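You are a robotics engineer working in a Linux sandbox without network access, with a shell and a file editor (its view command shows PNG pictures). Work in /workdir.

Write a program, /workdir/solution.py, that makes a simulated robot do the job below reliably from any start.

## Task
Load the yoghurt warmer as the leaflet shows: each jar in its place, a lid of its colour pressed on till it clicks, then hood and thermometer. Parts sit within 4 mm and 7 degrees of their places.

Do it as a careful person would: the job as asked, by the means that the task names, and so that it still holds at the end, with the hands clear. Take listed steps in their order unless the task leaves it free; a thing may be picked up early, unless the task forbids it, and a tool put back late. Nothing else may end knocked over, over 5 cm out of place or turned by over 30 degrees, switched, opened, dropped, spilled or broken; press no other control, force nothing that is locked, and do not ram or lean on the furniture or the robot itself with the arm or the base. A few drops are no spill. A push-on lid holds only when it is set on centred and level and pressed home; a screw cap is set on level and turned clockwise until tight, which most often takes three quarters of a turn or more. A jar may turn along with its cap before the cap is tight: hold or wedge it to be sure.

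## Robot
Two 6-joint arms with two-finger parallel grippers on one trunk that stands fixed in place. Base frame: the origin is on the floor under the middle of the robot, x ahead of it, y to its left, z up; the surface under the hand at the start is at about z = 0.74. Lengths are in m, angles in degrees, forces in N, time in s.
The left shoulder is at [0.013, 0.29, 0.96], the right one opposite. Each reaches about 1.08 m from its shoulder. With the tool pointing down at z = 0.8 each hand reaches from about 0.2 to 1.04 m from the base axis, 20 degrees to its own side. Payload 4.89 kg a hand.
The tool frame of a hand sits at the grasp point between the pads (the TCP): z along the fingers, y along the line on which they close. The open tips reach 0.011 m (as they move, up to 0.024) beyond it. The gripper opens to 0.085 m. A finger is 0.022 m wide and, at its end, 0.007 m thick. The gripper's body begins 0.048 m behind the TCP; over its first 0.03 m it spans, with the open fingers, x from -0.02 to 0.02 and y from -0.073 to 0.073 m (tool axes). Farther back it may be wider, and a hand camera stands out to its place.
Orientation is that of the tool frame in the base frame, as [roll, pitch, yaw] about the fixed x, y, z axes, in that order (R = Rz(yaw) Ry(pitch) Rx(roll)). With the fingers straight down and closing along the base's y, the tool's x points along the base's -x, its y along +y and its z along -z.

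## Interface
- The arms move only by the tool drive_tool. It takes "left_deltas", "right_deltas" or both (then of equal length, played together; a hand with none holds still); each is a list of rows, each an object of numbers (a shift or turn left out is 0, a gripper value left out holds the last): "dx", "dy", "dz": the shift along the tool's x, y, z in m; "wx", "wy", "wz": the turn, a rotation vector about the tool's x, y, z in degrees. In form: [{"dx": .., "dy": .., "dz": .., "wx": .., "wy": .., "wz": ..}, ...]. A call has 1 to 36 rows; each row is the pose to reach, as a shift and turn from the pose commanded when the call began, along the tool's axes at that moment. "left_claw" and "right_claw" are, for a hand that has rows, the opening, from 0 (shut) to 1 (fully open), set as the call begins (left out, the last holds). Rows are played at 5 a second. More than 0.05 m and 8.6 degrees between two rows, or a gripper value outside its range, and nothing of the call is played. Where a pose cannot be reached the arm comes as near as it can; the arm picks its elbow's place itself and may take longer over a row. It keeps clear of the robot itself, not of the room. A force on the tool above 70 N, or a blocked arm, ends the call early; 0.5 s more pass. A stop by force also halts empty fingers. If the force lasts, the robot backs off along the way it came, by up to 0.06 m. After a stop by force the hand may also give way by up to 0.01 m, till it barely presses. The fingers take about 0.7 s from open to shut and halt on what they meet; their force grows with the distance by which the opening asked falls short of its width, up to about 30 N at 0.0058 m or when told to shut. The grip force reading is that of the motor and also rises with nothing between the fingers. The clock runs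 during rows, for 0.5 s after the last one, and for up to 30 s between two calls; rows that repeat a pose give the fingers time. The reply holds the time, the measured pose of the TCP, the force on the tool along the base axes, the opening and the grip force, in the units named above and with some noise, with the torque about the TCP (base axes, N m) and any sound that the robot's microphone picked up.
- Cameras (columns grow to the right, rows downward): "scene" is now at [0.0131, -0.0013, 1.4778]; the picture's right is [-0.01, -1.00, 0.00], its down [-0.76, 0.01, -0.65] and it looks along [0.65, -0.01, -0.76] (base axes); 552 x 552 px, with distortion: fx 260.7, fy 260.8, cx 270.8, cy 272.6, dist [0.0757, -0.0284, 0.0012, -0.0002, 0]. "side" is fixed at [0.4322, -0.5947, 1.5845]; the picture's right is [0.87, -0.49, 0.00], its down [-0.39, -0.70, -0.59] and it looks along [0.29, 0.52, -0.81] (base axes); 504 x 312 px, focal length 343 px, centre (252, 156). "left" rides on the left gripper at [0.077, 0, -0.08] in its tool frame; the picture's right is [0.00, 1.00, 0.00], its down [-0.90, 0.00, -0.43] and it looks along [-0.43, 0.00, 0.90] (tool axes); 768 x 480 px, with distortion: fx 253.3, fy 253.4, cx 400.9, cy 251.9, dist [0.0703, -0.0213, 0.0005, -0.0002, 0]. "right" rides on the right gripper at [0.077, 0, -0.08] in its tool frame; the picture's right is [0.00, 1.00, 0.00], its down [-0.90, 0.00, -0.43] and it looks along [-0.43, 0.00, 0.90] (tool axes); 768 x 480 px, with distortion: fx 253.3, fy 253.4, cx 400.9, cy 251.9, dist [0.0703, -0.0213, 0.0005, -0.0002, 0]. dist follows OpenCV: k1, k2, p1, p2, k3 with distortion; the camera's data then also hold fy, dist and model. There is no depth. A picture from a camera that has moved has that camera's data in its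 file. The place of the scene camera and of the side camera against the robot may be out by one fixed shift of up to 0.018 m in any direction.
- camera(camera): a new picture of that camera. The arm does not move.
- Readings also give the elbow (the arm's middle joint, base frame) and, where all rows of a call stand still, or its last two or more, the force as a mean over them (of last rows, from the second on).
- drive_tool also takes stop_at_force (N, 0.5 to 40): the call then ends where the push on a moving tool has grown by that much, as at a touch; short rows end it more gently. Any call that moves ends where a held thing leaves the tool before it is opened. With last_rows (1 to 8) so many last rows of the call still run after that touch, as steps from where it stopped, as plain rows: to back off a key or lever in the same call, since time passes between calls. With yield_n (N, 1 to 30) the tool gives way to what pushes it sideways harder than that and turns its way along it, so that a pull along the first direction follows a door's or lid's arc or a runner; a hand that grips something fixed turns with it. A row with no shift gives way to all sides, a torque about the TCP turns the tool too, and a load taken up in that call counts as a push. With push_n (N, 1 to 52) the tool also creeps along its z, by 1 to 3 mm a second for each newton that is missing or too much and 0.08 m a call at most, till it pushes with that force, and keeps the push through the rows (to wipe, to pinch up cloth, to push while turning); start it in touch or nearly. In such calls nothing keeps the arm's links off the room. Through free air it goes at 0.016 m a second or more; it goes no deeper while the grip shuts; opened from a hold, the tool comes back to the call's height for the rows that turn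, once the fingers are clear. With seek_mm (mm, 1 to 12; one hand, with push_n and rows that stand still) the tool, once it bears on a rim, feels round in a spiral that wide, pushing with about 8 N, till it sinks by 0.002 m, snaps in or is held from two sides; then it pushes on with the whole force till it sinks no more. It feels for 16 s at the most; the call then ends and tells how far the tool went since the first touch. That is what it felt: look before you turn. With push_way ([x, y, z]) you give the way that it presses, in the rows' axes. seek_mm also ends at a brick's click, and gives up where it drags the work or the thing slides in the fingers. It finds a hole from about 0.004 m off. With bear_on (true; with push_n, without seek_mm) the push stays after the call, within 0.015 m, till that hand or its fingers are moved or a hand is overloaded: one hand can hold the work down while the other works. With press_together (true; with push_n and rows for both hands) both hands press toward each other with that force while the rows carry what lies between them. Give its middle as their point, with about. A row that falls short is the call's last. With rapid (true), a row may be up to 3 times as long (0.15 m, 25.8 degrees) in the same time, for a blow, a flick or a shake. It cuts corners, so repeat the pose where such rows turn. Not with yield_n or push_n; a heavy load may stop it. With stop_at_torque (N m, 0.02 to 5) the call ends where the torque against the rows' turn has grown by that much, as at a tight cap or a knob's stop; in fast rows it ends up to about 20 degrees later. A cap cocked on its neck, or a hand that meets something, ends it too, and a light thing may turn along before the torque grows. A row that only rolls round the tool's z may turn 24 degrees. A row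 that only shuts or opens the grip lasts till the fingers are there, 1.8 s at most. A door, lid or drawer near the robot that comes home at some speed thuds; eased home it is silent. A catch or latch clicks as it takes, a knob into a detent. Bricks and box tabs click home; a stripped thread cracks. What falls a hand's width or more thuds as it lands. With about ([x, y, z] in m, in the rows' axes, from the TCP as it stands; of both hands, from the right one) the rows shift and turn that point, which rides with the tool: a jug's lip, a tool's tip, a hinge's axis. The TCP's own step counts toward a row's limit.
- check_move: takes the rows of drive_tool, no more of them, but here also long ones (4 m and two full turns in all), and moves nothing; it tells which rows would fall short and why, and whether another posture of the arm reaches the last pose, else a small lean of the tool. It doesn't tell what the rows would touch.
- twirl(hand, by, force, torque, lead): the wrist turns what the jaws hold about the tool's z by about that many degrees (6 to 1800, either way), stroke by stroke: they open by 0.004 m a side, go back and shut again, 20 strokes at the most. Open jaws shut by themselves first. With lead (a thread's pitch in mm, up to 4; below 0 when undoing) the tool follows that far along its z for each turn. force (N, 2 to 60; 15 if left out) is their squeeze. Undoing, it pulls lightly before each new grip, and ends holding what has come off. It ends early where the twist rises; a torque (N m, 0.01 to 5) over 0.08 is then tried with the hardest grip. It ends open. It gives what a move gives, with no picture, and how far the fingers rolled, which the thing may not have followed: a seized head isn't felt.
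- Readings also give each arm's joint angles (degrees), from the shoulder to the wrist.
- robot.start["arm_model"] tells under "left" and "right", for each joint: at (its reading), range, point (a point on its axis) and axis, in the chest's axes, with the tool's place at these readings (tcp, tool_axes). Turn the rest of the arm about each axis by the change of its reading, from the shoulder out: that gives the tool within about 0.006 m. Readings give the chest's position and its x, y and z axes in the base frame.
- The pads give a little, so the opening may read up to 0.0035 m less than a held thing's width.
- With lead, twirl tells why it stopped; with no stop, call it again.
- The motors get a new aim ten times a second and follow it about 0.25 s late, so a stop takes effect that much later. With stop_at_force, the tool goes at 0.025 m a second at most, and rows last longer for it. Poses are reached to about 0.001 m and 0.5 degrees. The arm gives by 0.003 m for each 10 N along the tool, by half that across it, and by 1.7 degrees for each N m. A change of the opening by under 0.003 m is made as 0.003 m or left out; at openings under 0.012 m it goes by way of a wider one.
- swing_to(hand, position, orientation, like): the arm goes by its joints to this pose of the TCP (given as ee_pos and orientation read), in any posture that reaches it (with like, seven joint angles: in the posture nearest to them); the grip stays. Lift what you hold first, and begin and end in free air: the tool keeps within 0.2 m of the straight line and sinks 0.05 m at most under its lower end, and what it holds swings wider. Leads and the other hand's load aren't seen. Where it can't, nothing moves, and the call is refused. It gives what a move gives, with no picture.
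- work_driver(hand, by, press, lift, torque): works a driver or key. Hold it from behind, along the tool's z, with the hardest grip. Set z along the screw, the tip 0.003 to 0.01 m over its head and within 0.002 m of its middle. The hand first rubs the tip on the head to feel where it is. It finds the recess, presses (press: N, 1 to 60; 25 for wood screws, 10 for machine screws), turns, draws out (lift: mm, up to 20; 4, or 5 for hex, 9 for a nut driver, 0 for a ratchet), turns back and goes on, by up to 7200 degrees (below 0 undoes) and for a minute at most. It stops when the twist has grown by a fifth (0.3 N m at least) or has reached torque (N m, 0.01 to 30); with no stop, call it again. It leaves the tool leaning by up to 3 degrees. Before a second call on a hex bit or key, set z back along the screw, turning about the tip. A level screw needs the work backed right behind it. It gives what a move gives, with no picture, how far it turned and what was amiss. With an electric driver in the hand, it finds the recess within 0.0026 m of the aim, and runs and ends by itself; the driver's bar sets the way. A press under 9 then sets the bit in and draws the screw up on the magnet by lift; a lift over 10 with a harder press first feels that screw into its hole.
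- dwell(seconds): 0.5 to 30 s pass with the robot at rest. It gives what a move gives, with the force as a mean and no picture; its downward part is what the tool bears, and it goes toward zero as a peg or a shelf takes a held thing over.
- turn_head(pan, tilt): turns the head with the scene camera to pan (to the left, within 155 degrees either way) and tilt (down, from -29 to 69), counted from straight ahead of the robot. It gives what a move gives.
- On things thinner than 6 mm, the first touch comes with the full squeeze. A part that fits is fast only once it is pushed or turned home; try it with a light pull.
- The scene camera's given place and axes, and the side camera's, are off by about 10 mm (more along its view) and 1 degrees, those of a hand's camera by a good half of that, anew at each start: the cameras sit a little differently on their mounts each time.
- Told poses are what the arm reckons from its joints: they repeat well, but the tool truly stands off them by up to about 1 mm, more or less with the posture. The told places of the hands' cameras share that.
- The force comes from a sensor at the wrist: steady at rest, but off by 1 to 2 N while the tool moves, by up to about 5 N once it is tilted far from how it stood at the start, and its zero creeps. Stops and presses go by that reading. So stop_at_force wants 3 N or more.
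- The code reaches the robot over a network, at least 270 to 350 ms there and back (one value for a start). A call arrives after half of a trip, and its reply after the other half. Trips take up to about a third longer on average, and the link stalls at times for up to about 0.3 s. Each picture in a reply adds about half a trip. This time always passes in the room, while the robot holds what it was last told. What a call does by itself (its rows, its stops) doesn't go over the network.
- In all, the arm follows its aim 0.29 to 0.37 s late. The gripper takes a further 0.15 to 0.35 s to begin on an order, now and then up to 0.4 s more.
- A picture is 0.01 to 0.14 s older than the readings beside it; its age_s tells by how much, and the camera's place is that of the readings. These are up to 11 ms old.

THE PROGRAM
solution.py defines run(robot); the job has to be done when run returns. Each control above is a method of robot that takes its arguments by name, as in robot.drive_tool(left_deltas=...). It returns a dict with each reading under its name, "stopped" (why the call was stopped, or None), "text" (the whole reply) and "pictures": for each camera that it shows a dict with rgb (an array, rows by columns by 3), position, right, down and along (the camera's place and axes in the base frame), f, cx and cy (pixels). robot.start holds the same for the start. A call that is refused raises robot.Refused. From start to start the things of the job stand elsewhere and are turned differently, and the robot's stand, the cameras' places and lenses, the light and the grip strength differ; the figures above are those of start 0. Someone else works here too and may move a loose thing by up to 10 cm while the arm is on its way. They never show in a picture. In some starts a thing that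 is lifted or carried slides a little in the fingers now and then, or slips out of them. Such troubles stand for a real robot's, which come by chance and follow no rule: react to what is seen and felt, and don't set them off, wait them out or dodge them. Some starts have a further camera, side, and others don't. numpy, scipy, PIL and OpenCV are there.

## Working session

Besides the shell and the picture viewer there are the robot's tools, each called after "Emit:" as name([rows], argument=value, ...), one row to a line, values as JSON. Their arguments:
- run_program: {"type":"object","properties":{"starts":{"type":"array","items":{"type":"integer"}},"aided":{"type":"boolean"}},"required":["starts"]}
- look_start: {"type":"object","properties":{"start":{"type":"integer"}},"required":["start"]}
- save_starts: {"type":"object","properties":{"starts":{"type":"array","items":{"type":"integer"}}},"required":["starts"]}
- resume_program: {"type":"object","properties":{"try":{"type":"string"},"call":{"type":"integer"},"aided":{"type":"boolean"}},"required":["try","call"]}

Start 0 reads:
t: 0.0
left_ee_pos: [0.5519, 0.0968, 1.0701]
left_orientation: [180.0, 0.0, -180.0]
left_force: [0.0, 0.0, 0.0]
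left_wrist_torque: [0.0, 0.0, 0.0]
left_grip_width: 0.0851
left_grasp_force: 0.2
left_joint angles: [20.1, 11.7, 0.0, 87.7, 99.4, 90.0, 20.1]
left_elbow: [0.139, 0.3839, 1.376]
right_ee_pos: [0.4901, -0.3621, 0.9879]
right_orientation: [-180.0, 0.0, -180.0]
right_force: [0.0, 0.0, 0.0]
right_wrist_torque: [0.0, 0.0, 0.0]
right_grip_width: 0.0851
right_grasp_force: 0.1
right_joint angles: [-10.3, -6.6, 0.0, 119.4, 112.8, 90.0, -10.3]
right_elbow: [0.0129, -0.4039, 1.3821]
chest position: [0.0, -0.0001, 0.9598]
chest axes: [[1.0, 0.0, 0.0], [0.0, 1.0, 0.0], [0.0, 0.0, 1.0]]
head pan, tilt: [-0.8, 49.4]
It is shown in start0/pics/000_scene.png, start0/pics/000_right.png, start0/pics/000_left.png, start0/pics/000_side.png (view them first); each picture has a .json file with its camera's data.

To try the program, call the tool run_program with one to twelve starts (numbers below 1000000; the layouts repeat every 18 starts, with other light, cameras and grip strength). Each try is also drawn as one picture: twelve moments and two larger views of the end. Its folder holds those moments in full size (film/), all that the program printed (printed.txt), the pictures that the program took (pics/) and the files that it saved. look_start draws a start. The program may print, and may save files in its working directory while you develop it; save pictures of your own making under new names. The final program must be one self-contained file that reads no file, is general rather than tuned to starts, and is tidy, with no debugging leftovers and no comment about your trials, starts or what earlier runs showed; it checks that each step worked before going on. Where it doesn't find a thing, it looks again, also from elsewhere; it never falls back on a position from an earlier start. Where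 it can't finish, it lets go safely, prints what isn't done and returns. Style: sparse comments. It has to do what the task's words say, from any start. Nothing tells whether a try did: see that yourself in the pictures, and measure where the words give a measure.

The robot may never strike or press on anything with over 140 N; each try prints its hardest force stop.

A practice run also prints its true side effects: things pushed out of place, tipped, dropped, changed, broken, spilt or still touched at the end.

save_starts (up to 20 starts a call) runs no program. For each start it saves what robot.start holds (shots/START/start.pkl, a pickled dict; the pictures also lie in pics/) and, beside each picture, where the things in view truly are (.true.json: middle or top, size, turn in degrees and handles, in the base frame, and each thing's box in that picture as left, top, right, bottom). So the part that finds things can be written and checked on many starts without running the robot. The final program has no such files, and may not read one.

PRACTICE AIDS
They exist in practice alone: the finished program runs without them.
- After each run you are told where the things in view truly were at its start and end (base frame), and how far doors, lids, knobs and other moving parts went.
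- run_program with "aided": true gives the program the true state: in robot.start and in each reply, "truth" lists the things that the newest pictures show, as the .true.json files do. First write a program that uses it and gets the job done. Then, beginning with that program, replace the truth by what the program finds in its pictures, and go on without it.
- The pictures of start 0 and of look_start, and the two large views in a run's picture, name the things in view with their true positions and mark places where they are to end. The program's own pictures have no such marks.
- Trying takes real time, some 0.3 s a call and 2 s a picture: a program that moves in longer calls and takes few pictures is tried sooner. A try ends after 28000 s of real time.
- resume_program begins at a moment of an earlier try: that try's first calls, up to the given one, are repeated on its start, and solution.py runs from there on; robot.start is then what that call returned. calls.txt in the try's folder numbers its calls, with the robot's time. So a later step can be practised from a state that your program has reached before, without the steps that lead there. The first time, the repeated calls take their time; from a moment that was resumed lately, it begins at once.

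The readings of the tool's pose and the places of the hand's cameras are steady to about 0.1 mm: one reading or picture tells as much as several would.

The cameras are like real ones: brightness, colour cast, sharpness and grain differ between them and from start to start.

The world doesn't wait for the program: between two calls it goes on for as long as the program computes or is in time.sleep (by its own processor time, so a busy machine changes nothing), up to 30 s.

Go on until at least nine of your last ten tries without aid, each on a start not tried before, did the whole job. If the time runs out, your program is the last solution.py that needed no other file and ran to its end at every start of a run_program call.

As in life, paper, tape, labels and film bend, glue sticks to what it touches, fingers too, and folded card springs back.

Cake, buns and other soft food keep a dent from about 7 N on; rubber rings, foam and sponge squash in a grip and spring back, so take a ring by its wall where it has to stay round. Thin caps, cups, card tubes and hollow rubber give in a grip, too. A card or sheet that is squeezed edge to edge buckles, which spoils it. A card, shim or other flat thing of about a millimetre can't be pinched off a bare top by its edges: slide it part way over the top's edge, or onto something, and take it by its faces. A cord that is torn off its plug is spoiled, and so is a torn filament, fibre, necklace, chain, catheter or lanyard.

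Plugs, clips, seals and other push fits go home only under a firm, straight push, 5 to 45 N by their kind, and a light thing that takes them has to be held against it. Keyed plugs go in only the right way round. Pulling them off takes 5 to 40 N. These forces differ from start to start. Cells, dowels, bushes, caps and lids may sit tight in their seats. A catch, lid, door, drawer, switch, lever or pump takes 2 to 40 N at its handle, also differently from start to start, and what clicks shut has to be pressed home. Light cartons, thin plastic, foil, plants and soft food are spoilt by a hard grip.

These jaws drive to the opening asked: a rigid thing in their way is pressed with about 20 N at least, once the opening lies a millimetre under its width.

```bash
cd /workdir; ls -laR . | head -50; cat start0/pics/*.json | head -150; nproc; free -g; python3 -c "import cv2, scipy, numpy; print(cv2.__version__, scipy.__version__, numpy.__version__)"
```

```text
.:
total 16
drwxr-xr-x  4 agent agent 4096 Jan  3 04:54 .
drwxr-xr-x 22 root  root  4096 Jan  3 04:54 ..
drwxr-xr-x  2 agent agent 4096 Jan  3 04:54 pics
drwxr-xr-x  3 agent agent 4096 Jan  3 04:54 start0

./pics:
total 8
drwxr-xr-x 2 agent agent 4096 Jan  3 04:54 .
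drwxr-xr-x 4 agent agent 4096 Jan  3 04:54 ..

./start0:
total 12
drwxr-xr-x 3 agent agent 4096 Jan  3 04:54 .
drwxr-xr-x 4 agent agent 4096 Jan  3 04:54 ..
drwxr-xr-x 2 agent agent 4096 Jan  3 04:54 pics

./start0/pics:
total 1604
drwxr-xr-x 2 agent agent   4096 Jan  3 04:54 .
drwxr-xr-x 3 agent agent   4096 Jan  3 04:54 ..
-rw-r--r-- 1 agent agent    274 Jan  1  1970 000_left.json
-rw-r--r-- 1 agent agent 487599 Jan  1  1970 000_left.png
-rw-r--r-- 1 agent agent    274 Jan  1  1970 000_right.json
-rw-r--r-- 1 agent agent 463762 Jan  1  1970 000_right.png
-rw-r--r-- 1 agent agent    277 Jan  1  1970 000_scene.json
-rw-r--r-- 1 agent agent 366730 Jan  1  1970 000_scene.png
-rw-r--r-- 1 agent agent    197 Jan  1  1970 000_side.json
-rw-r--r-- 1 agent agent 289588 Jan  1  1970 000_side.png
{"position": [0.4762, 0.0979, 1.1499], "right": [0.0025, 1.0, -0.0021], "down": [0.903, -0.0014, 0.4297], "along": [0.4297, -0.0029, -0.903], "f": 253.3, "cx": 400.9, "cy": 251.9, "fy": 253.4, "dist": [0.0703, -0.0213, 0.0005, -0.0002, 0], "model": "radial", "age_s": 0.089}{"position": [0.4125, -0.3631, 1.068], "right": [0.0023, 1.0, -0.0025], "down": [0.9033, -0.001, 0.4291], "along": [0.4291, -0.0033, -0.9033], "f": 253.3, "cx": 400.9, "cy": 251.9, "fy": 253.4, "dist": [0.0703, -0.0213, 0.0005, -0.0002, 0], "model": "radial", "age_s": 0.08}{"position": [0.0131, -0.0013, 1.4778], "right": [-0.0132, -0.9999, 0.0], "down": [-0.7593, 0.01, -0.6506], "along": [0.6506, -0.0086, -0.7594], "f": 260.7, "cx": 270.8, "cy": 272.6, "fy": 260.8, "dist": [0.0757, -0.0284, 0.0012, -0.0002, 0], "model": "radial", "age_s": 0.066}{"position": [0.4322, -0.5947, 1.5845], "right": [0.8733, -0.4873, 0.0], "down": [-0.3922, -0.703, -0.5933], "along": [0.2891, 0.5181, -0.805], "f": 342.6, "cx": 252.0, "cy": 156.0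, "age_s": 0.068}2
               total        used        free      shared  buff/cache   available
Mem:               3           0           3           0           0           3
Swap:              0           0           0
4.12.0 1.16.1 2.3.5
```

View /workdir/start0/pics/000_scene.png

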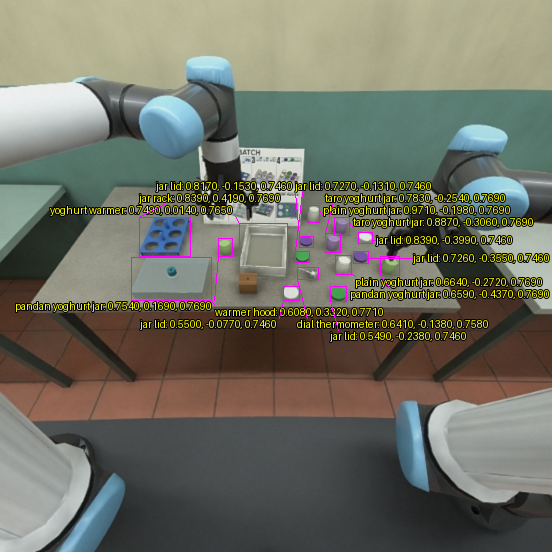

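View /workdir/start0/pics/000_right.png

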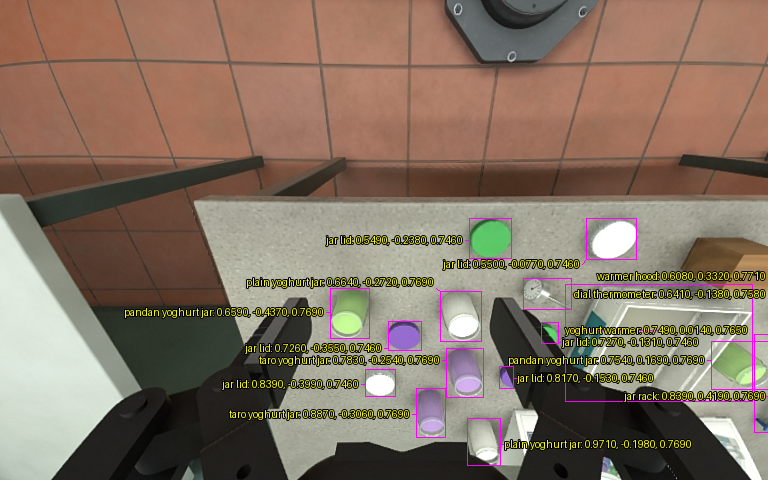

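View /workdir/start0/pics/000_left.png

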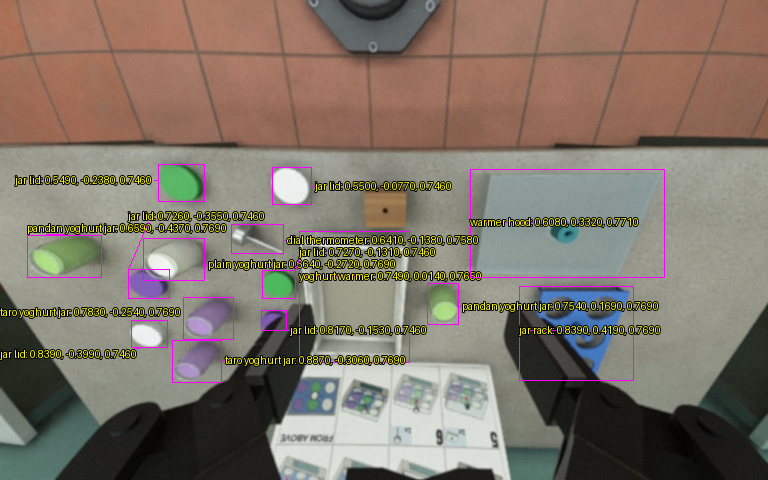

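View /workdir/start0/pics/000_side.png

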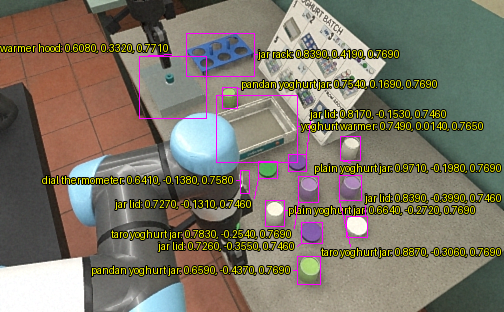

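Emit:
save_starts(starts=[0,1,2,3,4,5,6,7,8,9,10,11,12,13,14,15,16,17])

```text
shots/0: start.pkl, pics/000_scene.true.json, pics/000_right.true.json, pics/000_left.true.json, pics/000_side.true.json
shots/1: start.pkl, pics/000_scene.true.json, pics/000_right.true.json, pics/000_left.true.json, pics/000_side.true.json
shots/2: start.pkl, pics/000_scene.true.json, pics/000_right.true.json, pics/000_left.true.json, pics/000_side.true.json
shots/3: start.pkl, pics/000_scene.true.json, pics/000_right.true.json, pics/000_left.true.json, pics/000_side.true.json
shots/4: start.pkl, pics/000_scene.true.json, pics/000_right.true.json, pics/000_left.true.json, pics/000_side.true.json
shots/5: start.pkl, pics/000_scene.true.json, pics/000_right.true.json, pics/000_left.true.json, pics/000_side.true.json
shots/6: start.pkl, pics/000_scene.true.json, pics/000_right.true.json, pics/000_left.true.json, pics/000_side.true.json
shots/7: start.pkl, pics/000_scene.true.json, pics/000_right.true.json, pics/000_left.true.json, pics/000_side.true.json
shots/8: start.pkl, pics/000_scene.true.json, pics/000_right.true.json, pics/000_left.true.json, pics/000_side.true.json
shots/9: start.pkl, pics/000_scene.true.json, pics/000_right.true.json, pics/000_left.true.json, pics/000_side.true.json
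shots/10: start.pkl, pics/000_scene.true.json, pics/000_right.true.json, pics/000_left.true.json, pics/000_side.true.json
shots/11: start.pkl, pics/000_scene.true.json, pics/000_right.true.json, pics/000_left.true.json, pics/000_side.true.json
shots/12: start.pkl, pics/000_scene.true.json, pics/000_right.true.json, pics/000_left.true.json, pics/000_side.true.json
shots/13: start.pkl, pics/000_scene.true.json, pics/000_right.true.json, pics/000_left.true.json, pics/000_side.true.json
shots/14: start.pkl, pics/000_scene.true.json, pics/000_right.true.json, pics/000_left.true.json, pics/000_side.true.json
shots/15: start.pkl, pics/000_scene.true.json, pics/000_right.true.json, pics/000_left.true.json, pics/000_side.true.json
shots/16: start.pkl, pics/000_scene.true.json, pics/000_right.true.json, pics/000_left.true.json, pics/000_side.true.json
shots/17: start.pkl, pics/000_scene.true.json, pics/000_right.true.json, pics/000_left.true.json, pics/000_side.true.json
```

```bash
cd /workdir; ls shots/0 shots/0/pics; cat shots/0/pics/000_scene.true.json; python3 -c "
import pickle
d=pickle.load(open('shots/0/start.pkl','rb'))
for k,v in d.items():
    if k=='pictures':
        for c,p in v.items(): print(c,{a:(b if a!='rgb' else b.shape) for a,b in p.items()})
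    else: print(k,repr(v))
"
```

```text
shots/0:
pics
start.pkl

shots/0/pics:
000_left.json
000_left.png
000_left.true.json
000_right.json
000_right.png
000_right.true.json
000_scene.json
000_scene.png
000_scene.true.json
000_side.json
000_side.png
000_side.true.json
{"time_s": 0.0, "things": [{"name": "yoghurt warmer", "centre": [0.749, 0.014, 0.765], "size": [0.236, 0.166, 0.051], "yaw": -3.0, "tilt": 0, "foot_top_z": [0.74, 0.791], "box": [239, 223, 287, 277]}, {"name": "jar rack", "centre": [0.839, 0.419, 0.769], "size": [0.217, 0.147, 0.058], "yaw": -179.0, "tilt": 0, "foot_top_z": [0.74, 0.798], "box": [139, 217, 190, 256]}, {"name": "plain yoghurt jar", "centre": [0.971, -0.198, 0.769], "size": [0.05, 0.05, 0.058], "yaw": 114.0, "tilt": 0, "foot_top_z": [0.74, 0.798], "box": [307, 205, 319, 222]}, {"name": "plain yoghurt jar", "centre": [0.664, -0.272, 0.769], "size": [0.05, 0.05, 0.058], "yaw": 151.0, "tilt": 0, "foot_top_z": [0.74, 0.798], "box": [335, 255, 351, 274]}, {"name": "pandan yoghurt jar", "centre": [0.659, -0.437, 0.769], "size": [0.05, 0.05, 0.058], "yaw": -24.0, "tilt": 0, "foot_top_z": [0.74, 0.798], "box": [380, 256, 399, 275]}, {"name": "pandan yoghurt jar", "centre": [0.754, 0.169, 0.769], "size": [0.05, 0.05, 0.058], "yaw": 2.0, "tilt": 0, "foot_top_z": [0.74, 0.798], "box": [218, 238, 232, 256]}, {"name": "taro yoghurt jar", "centre": [0.887, -0.306, 0.769], "size": [0.05, 0.05, 0.058], "yaw": -162.0, "tilt": 0, "foot_top_z": [0.74, 0.798], "box": [334, 217, 349, 235]}, {"name": "taro yoghurt jar", "centre": [0.783, -0.254, 0.769], "size": [0.05, 0.05, 0.058], "yaw": 163.0, "tilt": 0, "foot_top_z": [0.74, 0.798], "box": [325, 233, 340, 252]}, {"name": "warmer hood", "centre": [0.608, 0.332, 0.771], "size": [0.228, 0.158, 0.062], "yaw": -90.0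, "tilt": 0, "foot_top_z": [0.74, 0.802], "box": [131, 257, 211, 300]}, {"name": "dial thermometer", "centre": [0.641, -0.138, 0.758], "size": [0.036, 0.036, 0.072], "yaw": -28.0, "tilt": 90, "foot_top_z": [0.74, 0.776], "box": [297, 267, 318, 279]}, {"name": "jar lid", "centre": [0.55, -0.077, 0.746], "size": [0.054, 0.054, 0.013], "yaw": -88.0, "tilt": 0, "foot_top_z": [0.74, 0.753], "box": [283, 286, 299, 300]}, {"name": "jar lid", "centre": [0.839, -0.399, 0.746], "size": [0.054, 0.054, 0.013], "yaw": -132.0, "tilt": 0, "foot_top_z": [0.74, 0.753], "box": [358, 232, 372, 243]}, {"name": "jar lid", "centre": [0.727, -0.131, 0.746], "size": [0.054, 0.054, 0.013], "yaw": 29.0, "tilt": 0, "foot_top_z": [0.74, 0.753], "box": [295, 251, 309, 262]}, {"name": "jar lid", "centre": [0.549, -0.238, 0.746], "size": [0.054, 0.054, 0.013], "yaw": -95.0, "tilt": 0, "foot_top_z": [0.74, 0.753], "box": [330, 286, 346, 301]}, {"name": "jar lid", "centre": [0.817, -0.153, 0.746], "size": [0.054, 0.054, 0.013], "yaw": 36.0, "tilt": 0, "foot_top_z": [0.74, 0.753], "box": [299, 236, 313, 247]}, {"name": "jar lid", "centre": [0.726, -0.355, 0.746], "size": [0.054, 0.054, 0.013], "yaw": 166.0, "tilt": 0, "foot_top_z": [0.74, 0.753], "box": [353, 251, 368, 263]}]}stopped None
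text 't: 0.0\nleft_ee_pos: [0.5519, 0.0968, 1.0701]\nleft_orientation: [180.0, 0.0, -180.0]\nleft_force: [0.0, 0.0, 0.0]\nleft_wrist_torque: [0.0, 0.0, 0.0]\nleft_grip_width: 0.0851\nleft_grasp_force: 0.2\nleft_joint angles: [20.1, 11.7, 0.0, 87.7, 99.4, 90.0, 20.1]\nleft_elbow: [0.139, 0.3839, 1.376]\nright_ee_pos: [0.4901, -0.3621, 0.9879]\nright_orientation: [-180.0, 0.0, -180.0]\nright_force: [0.0, 0.0, 0.0]\nright_wrist_torque: [0.0, 0.0, 0.0]\nright_grip_width: 0.0851\nright_grasp_force: 0.1\nright_joint angles: [-10.3, -6.6, 0.0, 119.4, 112.8, 90.0, -10.3]\nright_elbow: [0.0129, -0.4039, 1.3821]\nchest position: [0.0, -0.0001, 0.9598]\nchest axes: [[1.0, 0.0, 0.0], [0.0, 1.0, 0.0], [0.0, 0.0, 1.0]]\nhead pan, tilt: [-0.8, 49.4]'
t 0.0
left_ee_pos [0.5519, 0.0968, 1.0701]
left_orientation [180.0, 0.0, -180.0]
left_force [0.0, 0.0, 0.0]
left_wrist_torque [0.0, 0.0, 0.0]
left_grip_width 0.0851
left_grasp_force 0.2
left_joint angles [20.1, 11.7, 0.0, 87.7, 99.4, 90.0, 20.1]
left_elbow [0.139, 0.3839, 1.376]
right_ee_pos [0.4901, -0.3621, 0.9879]
right_orientation [-180.0, 0.0, -180.0]
right_force [0.0, 0.0, 0.0]
right_wrist_torque [0.0, 0.0, 0.0]
right_grip_width 0.0851
right_grasp_force 0.1
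right_joint angles [-10.3, -6.6, 0.0, 119.4, 112.8, 90.0, -10.3]
right_elbow [0.0129, -0.4039, 1.3821]
chest position [0.0, -0.0001, 0.9598]
chest axes [[1.0, 0.0, 0.0], [0.0, 1.0, 0.0], [0.0, 0.0, 1.0]]
head pan, tilt [-0.8, 49.4]
scene {'position': array([ 1.3100e-02, -1.3000e-03,  1.4778e+00]), 'right': array([-0.0132, -0.9999,  0.    ]), 'down': array([-0.7593,  0.01  , -0.6506]), 'along': array([ 0.6506, -0.0086, -0.7594]), 'f': 260.7, 'cx': 270.8, 'cy': 272.6, 'fy': 260.8, 'dist': array([ 0.0757, -0.0284,  0.0012, -0.0002,  0.    ]), 'model': 'radial', 'age_s': 0.066, 'rgb': (552, 552, 3)}
right {'position': array([ 0.4125, -0.3631,  1.068 ]), 'right': array([ 0.0023,  1.    , -0.0025]), 'down': array([ 0.9033, -0.001 ,  0.4291]), 'along': array([ 0.4291, -0.0033, -0.9033]), 'f': 253.3, 'cx': 400.9, 'cy': 251.9, 'fy': 253.4, 'dist': array([ 0.0703, -0.0213,  0.0005, -0.0002,  0.    ]), 'model': 'radial', 'age_s': 0.08, 'rgb': (480, 768, 3)}
left {'position': array([0.4762, 0.0979, 1.1499]), 'right': array([ 0.0025,  1.    , -0.0021]), 'down': array([ 0.903 , -0.0014,  0.4297]), 'along': array([ 0.4297, -0.0029, -0.903 ]), 'f': 253.3, 'cx': 400.9, 'cy': 251.9, 'fy': 253.4, 'dist': array([ 0.0703, -0.0213,  0.0005, -0.0002,  0.    ]), 'model': 'radial', 'age_s': 0.089, 'rgb': (480, 768, 3)}
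side {'position': array([ 0.4322, -0.5947,  1.5845]), 'right': array([ 0.8733, -0.4873,  0.    ]), 'down': array([-0.3922, -0.703 , -0.5933]), 'along': array([ 0.2891,  0.5181, -0.805 ]), 'f': 342.6, 'cx': 252.0, 'cy': 156.0, 'age_s': 0.068, 'rgb': (312, 504, 3)}
arm_model {'left': {'at': [20.15, 11.7, 0.0, 87.69, 99.4, 90.01, 20.11], 'range': [[-170.0, 170.0], [-95.0, 112.0], [0.0, 0.0], [2.0, 164.0], [-66.0, 273.0], [-170.0, 170.0], [-175.0, 175.0]], 'point': [[0.06, 0.42, 0.0], [0.0125, 0.2904, 0.0], [0.0125, 0.2904, 0.0], [0.1385, 0.3837, 0.4162], [0.5016, 0.2505, 0.3522], [0.4579, 0.1313, 0.3522], [0.5518, 0.0969, 0.2522]], 'axis': [[0.0, 0.0, -1.0], [0.3444, 0.9388, 0.0], [0.0, 0.0, 0.0], [0.3444, 0.9388, 0.0], [-0.3444, -0.9388, 0.0], [0.9388, -0.3444, 0.0002], [-0.0002, -0.0001, 1.0]], 'slides': [False, False, False, False, False, False, False], 'tcp': [0.5518, 0.0969, 0.1102], 'tool_axes': [[-1.0, 0.0006, -0.0002], [0.0006, 1.0, 0.0001], [0.0002, 0.0001, -1.0]]}, 'right': {'at': [-10.35, -6.56, 0.0, 119.39, 112.81, 90.0, -10.33], 'range': [[-170.0, 170.0], [-95.0, 112.0], [0.0, 0.0], [2.0, 164.0], [-66.0, 273.0], [-170.0, 170.0], [-175.0, 175.0]], 'point': [[0.06, -0.42, 0.0], [0.0848, -0.2842, 0.0], [0.0848, -0.2842, 0.0], [0.0135, -0.4044, 0.4222], [0.3689, -0.4693, 0.2701], [0.3917, -0.3444, 0.2701], [0.4901, -0.3623, 0.1701]], 'axis': [[0.0, 0.0, 1.0], [0.1797, 0.9837, 0.0], [0.0, 0.0, 0.0], [0.1797, 0.9837, 0.0], [-0.1797, -0.9837, 0.0], [-0.9837, 0.1797, 0.0004], [-0.0004, 0.0001, -1.0]], 'slides': [False, False, False, False, False, False, False], 'tcp': [0.49, -0.3623, 0.028], 'tool_axes': [[-1.0, 0.0004, 0.0004], [0.0004, 1.0, 0.0001], [-0.0004, 0.0001, -1.0]]}}
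```

```bash
cd /workdir; mkdir -p v; cat > dump.py <<'E'
import json,glob,pickle
import numpy as np
from PIL import Image
for s in range(18):
    d=pickle.load(open(f'shots/{s}/start.pkl','rb'))
    T={}
    for f in glob.glob(f'shots/{s}/pics/*.true.json'):
        for t in json.load(open(f))['things']:
            T[(t['name'],tuple(t['centre']))]=t
    print('==',s,d['left_ee_pos'],d['left_orientation'],d['right_ee_pos'],d['chest position'],d['head pan, tilt'],{c:(p['rgb'].shape,p['f']) for c,p in d['pictures'].items()})
    for k in sorted(T):
        t=T[k]; print('   ',t['name'],t['centre'],t['size'],t['yaw'],t['tilt'],t['foot_top_z'],[a for a in t if a not in('name','centre','size','yaw','tilt','foot_top_z','box')])
E
python3 dump.py > dump.txt; grep == dump.txt; grep -v 'jar lid\|yoghurt jar\|==' dump.txt; grep 'jar lid\|yoghurt jar' dump.txt | sed 's/\[[^]]*\]//' | awk '{print $1,$2,$3,$4,$5,$6}' | sed 's/\].*//' | sort | uniq -c
python3 -c "
from PIL import Image
import pickle
W=Image.new('RGB',(3*640,3*400))
for k in range(2):
  for i in range(9):
    d=pickle.load(open(f'shots/{k*9+i}/start.pkl','rb'))
    im=Image.fromarray(d['pictures']['scene']['rgb']).crop((116,130,436,330)).resize((640,400),Image.LANCZOS)
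    W.paste(im,(i%3*640,i//3*400))
  W.save(f'v/sc{k}.png')
"
```

```text
== 0 [0.5519, 0.0968, 1.0701] [180.0, 0.0, -180.0] [0.4901, -0.3621, 0.9879] [0.0, -0.0001, 0.9598] [-0.8, 49.4] {'scene': ((552, 552, 3), 260.7), 'right': ((480, 768, 3), 253.3), 'left': ((480, 768, 3), 253.3), 'side': ((312, 504, 3), 342.6)}
== 1 [0.6104, 0.2132, 1.0815] [-180.0, 0.1, 179.9] [0.633, -0.3034, 1.0395] [0.0, 0.0001, 0.96] [12.9, 51.4] {'scene': ((552, 552, 3), 248.3), 'right': ((480, 768, 3), 253.3), 'left': ((480, 768, 3), 253.3), 'side': ((312, 504, 3), 353.8)}
== 2 [0.5999, 0.2034, 1.0357] [180.0, -0.1, -179.9] [0.5521, -0.252, 1.0844] [-0.0001, -0.0001, 0.9599] [8.9, 51.3] {'scene': ((552, 552, 3), 243.7), 'right': ((480, 768, 3), 253.3), 'left': ((480, 768, 3), 253.3), 'side': ((312, 504, 3), 336.4)}
== 3 [0.4902, 0.2722, 1.0867] [-180.0, 0.0, 180.0] [0.6016, -0.271, 1.0731] [-0.0001, -0.0, 0.9599] [16.4, 41.5] {'scene': ((552, 552, 3), 252.5), 'right': ((480, 768, 3), 253.3), 'left': ((480, 768, 3), 253.3), 'side': ((312, 504, 3), 344.3)}
== 4 [0.617, 0.4218, 1.0039] [180.0, 0.0, 180.0] [0.5457, -0.1276, 1.067] [0.0002, -0.0001, 0.9599] [16.2, 39.8] {'scene': ((552, 552, 3), 230.9), 'right': ((480, 768, 3), 253.3), 'left': ((480, 768, 3), 253.3), 'side': ((312, 504, 3), 364.9)}
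== 5 [0.5353, 0.1683, 1.0456] [-180.0, 0.1, -179.9] [0.6533, -0.3759, 0.9859] [0.0001, -0.0001, 0.9599] [6.9, 45.0] {'scene': ((552, 552, 3), 276.0), 'right': ((480, 768, 3), 253.3), 'left': ((480, 768, 3), 253.3), 'side': ((312, 504, 3), 319.1)}
== 6 [0.6034, 0.2316, 1.0054] [-180.0, 0.0, 180.0] [0.5819, -0.2538, 1.0914] [-0.0001, 0.0, 0.9601] [-4.1, 37.6] {'scene': ((552, 552, 3), 231.9), 'right': ((480, 768, 3), 253.3), 'left': ((480, 768, 3), 253.3), 'side': ((312, 504, 3), 390.4)}
== 7 [0.6462, 0.1754, 0.9854] [180.0, 0.0, 180.0] [0.5173, -0.3283, 1.0569] [0.0, -0.0002, 0.96] [6.3, 52.8] {'scene': ((552, 552, 3), 255.5), 'right': ((480, 768, 3), 253.3), 'left': ((480, 768, 3), 253.3), 'side': ((312, 504, 3), 428.6)}
== 8 [0.5402, 0.1488, 1.0515] [-179.9, 0.0, 180.0] [0.5359, -0.3509, 1.0064] [-0.0001, 0.0, 0.9599] [14.4, 53.7] {'scene': ((552, 552, 3), 230.7), 'right': ((480, 768, 3), 253.3), 'left': ((480, 768, 3), 253.3), 'side': ((312, 504, 3), 345.2)}
== 9 [0.5581, 0.0521, 1.0378] [-180.0, 0.0, 180.0] [0.5508, -0.3842, 0.9963] [-0.0002, -0.0001, 0.96] [3.4, 49.6] {'scene': ((552, 552, 3), 258.7), 'right': ((480, 768, 3), 253.3), 'left': ((480, 768, 3), 253.3), 'side': ((312, 504, 3), 339.1)}
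== 10 [0.6181, 0.3515, 1.0857] [180.0, 0.0, 180.0] [0.6597, -0.2146, 1.0726] [-0.0002, -0.0001, 0.96] [8.1, 37.5] {'scene': ((552, 552, 3), 271.3), 'right': ((480, 768, 3), 253.3), 'left': ((480, 768, 3), 253.3), 'side': ((312, 504, 3), 337.5)}
== 11 [0.6475, 0.2009, 0.9863] [-179.9, 0.0, 180.0] [0.5673, -0.3677, 1.0304] [-0.0002, 0.0001, 0.96] [2.5, 37.0] {'scene': ((552, 552, 3), 239.9), 'right': ((480, 768, 3), 253.3), 'left': ((480, 768, 3), 253.3), 'side': ((312, 504, 3), 284.1)}
== 12 [0.6452, 0.2678, 1.0167] [179.9, 0.0, 180.0] [0.5995, -0.2576, 1.0216] [0.0001, -0.0002, 0.9599] [14.8, 46.5] {'scene': ((552, 552, 3), 235.6), 'right': ((480, 768, 3), 253.3), 'left': ((480, 768, 3), 253.3), 'side': ((312, 504, 3), 306.5)}
== 13 [0.515, 0.2227, 0.9913] [179.9, 0.1, 180.0] [0.6295, -0.1762, 1.064] [-0.0, 0.0001, 0.9601] [10.0, 48.4] {'scene': ((552, 552, 3), 259.1), 'right': ((480, 768, 3), 253.3), 'left': ((480, 768, 3), 253.3), 'side': ((312, 504, 3), 356.9)}
== 14 [0.5637, 0.2063, 1.0805] [180.0, -0.1, 180.0] [0.5219, -0.2045, 1.0683] [0.0001, -0.0001, 0.9601] [5.7, 37.3] {'scene': ((552, 552, 3), 246.4), 'right': ((480, 768, 3), 253.3), 'left': ((480, 768, 3), 253.3), 'side': ((312, 504, 3), 282.3)}
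== 15 [0.6992, 0.3378, 1.046] [-180.0, 0.0, 180.0] [0.6571, -0.2293, 1.0541] [0.0, -0.0001, 0.9601] [7.1, 43.3] {'scene': ((552, 552, 3), 251.2), 'right': ((480, 768, 3), 253.3), 'left': ((480, 768, 3), 253.3), 'side': ((312, 504, 3), 290.6)}
== 16 [0.5911, 0.3311, 1.0438] [-179.9, 0.1, 180.0] [0.6969, -0.2809, 1.0019] [0.0, 0.0001, 0.9599] [8.3, 45.6] {'scene': ((552, 552, 3), 263.7), 'right': ((480, 768, 3), 253.3), 'left': ((480, 768, 3), 253.3), 'side': ((312, 504, 3), 311.1)}
== 17 [0.6361, 0.2179, 0.9873] [180.0, 0.0, -180.0] [0.474, -0.2994, 1.0908] [-0.0, -0.0002, 0.96] [9.1, 36.7] {'scene': ((552, 552, 3), 244.2), 'right': ((480, 768, 3), 253.3), 'left': ((480, 768, 3), 253.3), 'side': ((312, 504, 3), 371.7)}
    dial thermometer [0.641, -0.138, 0.758] [0.036, 0.036, 0.072] -28.0 90 [0.74, 0.776] []
    jar rack [0.839, 0.419, 0.769] [0.217, 0.147, 0.058] -179.0 0 [0.74, 0.798] []
    warmer hood [0.608, 0.332, 0.771] [0.228, 0.158, 0.062] -90.0 0 [0.74, 0.802] []
    yoghurt warmer [0.749, 0.014, 0.765] [0.236, 0.166, 0.051] -3.0 0 [0.74, 0.791] []
    dial thermometer [0.434, 0.185, 0.758] [0.036, 0.036, 0.072] -24.0 90 [0.74, 0.776] []
    jar rack [0.71, 0.463, 0.769] [0.217, 0.147, 0.058] -90.0 0 [0.74, 0.798] []
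    warmer hood [0.516, 0.473, 0.771] [0.228, 0.158, 0.062] 101.0 0 [0.74, 0.802] []
    yoghurt warmer [0.662, 0.182, 0.765] [0.236, 0.166, 0.051] -90.0 0 [0.74, 0.791] []
    dial thermometer [0.537, 0.257, 0.758] [0.036, 0.036, 0.072] -179.0 90 [0.74, 0.776] []
    jar rack [0.756, 0.4, 0.769] [0.217, 0.147, 0.058] -89.0 0 [0.74, 0.798] []
    warmer hood [0.566, 0.433, 0.771] [0.228, 0.158, 0.062] -98.0 0 [0.74, 0.802] []
    yoghurt warmer [0.715, 0.13, 0.765] [0.236, 0.166, 0.051] -79.0 0 [0.74, 0.791] []
    dial thermometer [0.844, 0.024, 0.758] [0.036, 0.036, 0.072] 8.0 90 [0.74, 0.776] []
    jar rack [0.828, 0.587, 0.769] [0.217, 0.147, 0.058] -95.0 0 [0.74, 0.798] []
    warmer hood [0.63, 0.542, 0.771] [0.228, 0.158, 0.062] -88.0 0 [0.74, 0.802] []
    yoghurt warmer [0.742, 0.283, 0.765] [0.236, 0.166, 0.051] 89.0 0 [0.74, 0.791] []
    dial thermometer [0.559, 0.257, 0.758] [0.036, 0.036, 0.072] -5.0 90 [0.74, 0.776] []
    jar rack [0.812, 0.522, 0.769] [0.217, 0.147, 0.058] 76.0 0 [0.74, 0.798] []
    warmer hood [0.607, 0.456, 0.771] [0.228, 0.158, 0.062] -90.0 0 [0.74, 0.802] []
    yoghurt warmer [0.798, 0.217, 0.765] [0.236, 0.166, 0.051] 97.0 0 [0.74, 0.791] []
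    dial thermometer [0.567, 0.065, 0.758] [0.036, 0.036, 0.072] 91.0 90 [0.74, 0.776] []
    jar rack [0.807, 0.415, 0.769] [0.217, 0.147, 0.058] -105.0 0 [0.74, 0.798] []
    warmer hood [0.609, 0.441, 0.771] [0.228, 0.158, 0.062] -92.0 0 [0.74, 0.802] []
    yoghurt warmer [0.761, 0.115, 0.765] [0.236, 0.166, 0.051] -93.0 0 [0.74, 0.791] []
    dial thermometer [0.896, -0.029, 0.758] [0.036, 0.036, 0.072] -126.0 90 [0.74, 0.776] []
    jar rack [1.04, 0.402, 0.769] [0.217, 0.147, 0.058] -4.0 0 [0.74, 0.798] []
    warmer hood [0.722, 0.345, 0.771] [0.228, 0.158, 0.062] -90.0 0 [0.74, 0.802] []
    yoghurt warmer [0.838, 0.126, 0.765] [0.236, 0.166, 0.051] -4.0 0 [0.74, 0.791] []
    dial thermometer [0.498, 0.227, 0.758] [0.036, 0.036, 0.072] 70.0 90 [0.74, 0.776] []
    jar rack [0.696, 0.352, 0.769] [0.217, 0.147, 0.058] -90.0 0 [0.74, 0.798] []
    warmer hood [0.506, 0.391, 0.771] [0.228, 0.158, 0.062] -93.0 0 [0.74, 0.802] []
    yoghurt warmer [0.68, 0.092, 0.765] [0.236, 0.166, 0.051] -82.0 0 [0.74, 0.791] []
    dial thermometer [0.622, -0.175, 0.758] [0.036, 0.036, 0.072] 79.0 90 [0.74, 0.776] []
    jar rack [0.771, 0.457, 0.769] [0.217, 0.147, 0.058] -15.0 0 [0.74, 0.798] []
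    warmer hood [0.491, 0.418, 0.771] [0.228, 0.158, 0.062] 88.0 0 [0.74, 0.802] []
    yoghurt warmer [0.639, 0.158, 0.765] [0.236, 0.166, 0.051] -95.0 0 [0.74, 0.791] []
    dial thermometer [0.576, -0.193, 0.758] [0.036, 0.036, 0.072] -39.0 90 [0.74, 0.776] []
    jar rack [0.701, 0.391, 0.769] [0.217, 0.147, 0.058] -92.0 0 [0.74, 0.798] []
    warmer hood [0.52, 0.363, 0.771] [0.228, 0.158, 0.062] -89.0 0 [0.74, 0.802] []
    yoghurt warmer [0.67, 0.087, 0.765] [0.236, 0.166, 0.051] -98.0 0 [0.74, 0.791] []
    dial thermometer [0.646, 0.264, 0.758] [0.036, 0.036, 0.072] -79.0 90 [0.74, 0.776] []
    jar rack [0.87, 0.487, 0.769] [0.217, 0.147, 0.058] -82.0 0 [0.74, 0.798] []
    warmer hood [0.663, 0.442, 0.771] [0.228, 0.158, 0.062] -90.0 0 [0.74, 0.802] []
    yoghurt warmer [0.835, 0.167, 0.765] [0.236, 0.166, 0.051] -89.0 0 [0.74, 0.791] []
    dial thermometer [0.596, 0.068, 0.758] [0.036, 0.036, 0.072] -65.0 90 [0.74, 0.776] []
    jar rack [0.85, 0.387, 0.769] [0.217, 0.147, 0.058] -93.0 0 [0.74, 0.798] []
    warmer hood [0.666, 0.386, 0.771] [0.228, 0.158, 0.062] -84.0 0 [0.74, 0.802] []
    yoghurt warmer [0.807, 0.121, 0.765] [0.236, 0.166, 0.051] -91.0 0 [0.74, 0.791] []
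    dial thermometer [0.651, 0.171, 0.758] [0.036, 0.036, 0.072] 89.0 90 [0.74, 0.776] []
    jar rack [0.863, 0.506, 0.769] [0.217, 0.147, 0.058] -86.0 0 [0.74, 0.798] []
    warmer hood [0.677, 0.534, 0.771] [0.228, 0.158, 0.062] 89.0 0 [0.74, 0.802] []
    yoghurt warmer [0.831, 0.217, 0.765] [0.236, 0.166, 0.051] -82.0 0 [0.74, 0.791] []
    dial thermometer [0.487, 0.217, 0.758] [0.036, 0.036, 0.072] 21.0 90 [0.736, 0.779] []
    jar rack [0.771, 0.482, 0.769] [0.217, 0.147, 0.058] -81.0 0 [0.74, 0.798] []
    warmer hood [0.568, 0.522, 0.771] [0.228, 0.158, 0.062] 93.0 0 [0.74, 0.802] []
    yoghurt warmer [0.679, 0.192, 0.765] [0.236, 0.166, 0.051] -94.0 0 [0.74, 0.791] []
    dial thermometer [0.86, 0.302, 0.758] [0.036, 0.036, 0.072] 10.0 90 [0.74, 0.776] []
    jar rack [0.812, 0.478, 0.769] [0.217, 0.147, 0.058] -101.0 0 [0.74, 0.798] []
    warmer hood [0.607, 0.431, 0.771] [0.228, 0.158, 0.062] -94.0 0 [0.74, 0.802] []
    yoghurt warmer [0.74, 0.12, 0.765] [0.236, 0.166, 0.051] -90.0 0 [0.74, 0.791] []
    dial thermometer [0.63, 0.221, 0.758] [0.036, 0.036, 0.072] -104.0 90 [0.74, 0.776] []
    jar rack [0.908, 0.428, 0.769] [0.217, 0.147, 0.058] -152.0 0 [0.74, 0.798] []
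    warmer hood [0.656, 0.381, 0.771] [0.228, 0.158, 0.062] -88.0 0 [0.74, 0.802] []
    yoghurt warmer [0.797, 0.12, 0.765] [0.236, 0.166, 0.051] -82.0 0 [0.74, 0.791] []
    dial thermometer [0.595, 0.265, 0.758] [0.036, 0.036, 0.072] -64.0 90 [0.74, 0.776] []
    jar rack [0.925, 0.545, 0.769] [0.217, 0.147, 0.058] -17.0 0 [0.74, 0.798] []
    warmer hood [0.612, 0.456, 0.771] [0.228, 0.158, 0.062] -97.0 0 [0.74, 0.802] []
    yoghurt warmer [0.777, 0.182, 0.765] [0.236, 0.166, 0.051] 92.0 0 [0.74, 0.791] []
    dial thermometer [0.688, 0.201, 0.758] [0.036, 0.036, 0.072] 177.0 90 [0.74, 0.776] []
    jar rack [0.982, 0.497, 0.769] [0.217, 0.147, 0.058] 55.0 0 [0.74, 0.798] []
    warmer hood [0.678, 0.392, 0.771] [0.228, 0.158, 0.062] -88.0 0 [0.74, 0.802] []
    yoghurt warmer [0.821, 0.086, 0.765] [0.236, 0.166, 0.051] -90.0 0 [0.74, 0.791] []
    108 jar lid [0.054, 0.054, 0.013
     36 pandan yoghurt jar [0.05, 0.05, 0.058
     36 plain yoghurt jar [0.05, 0.05, 0.058
     36 taro yoghurt jar [0.05, 0.05, 0.058
```

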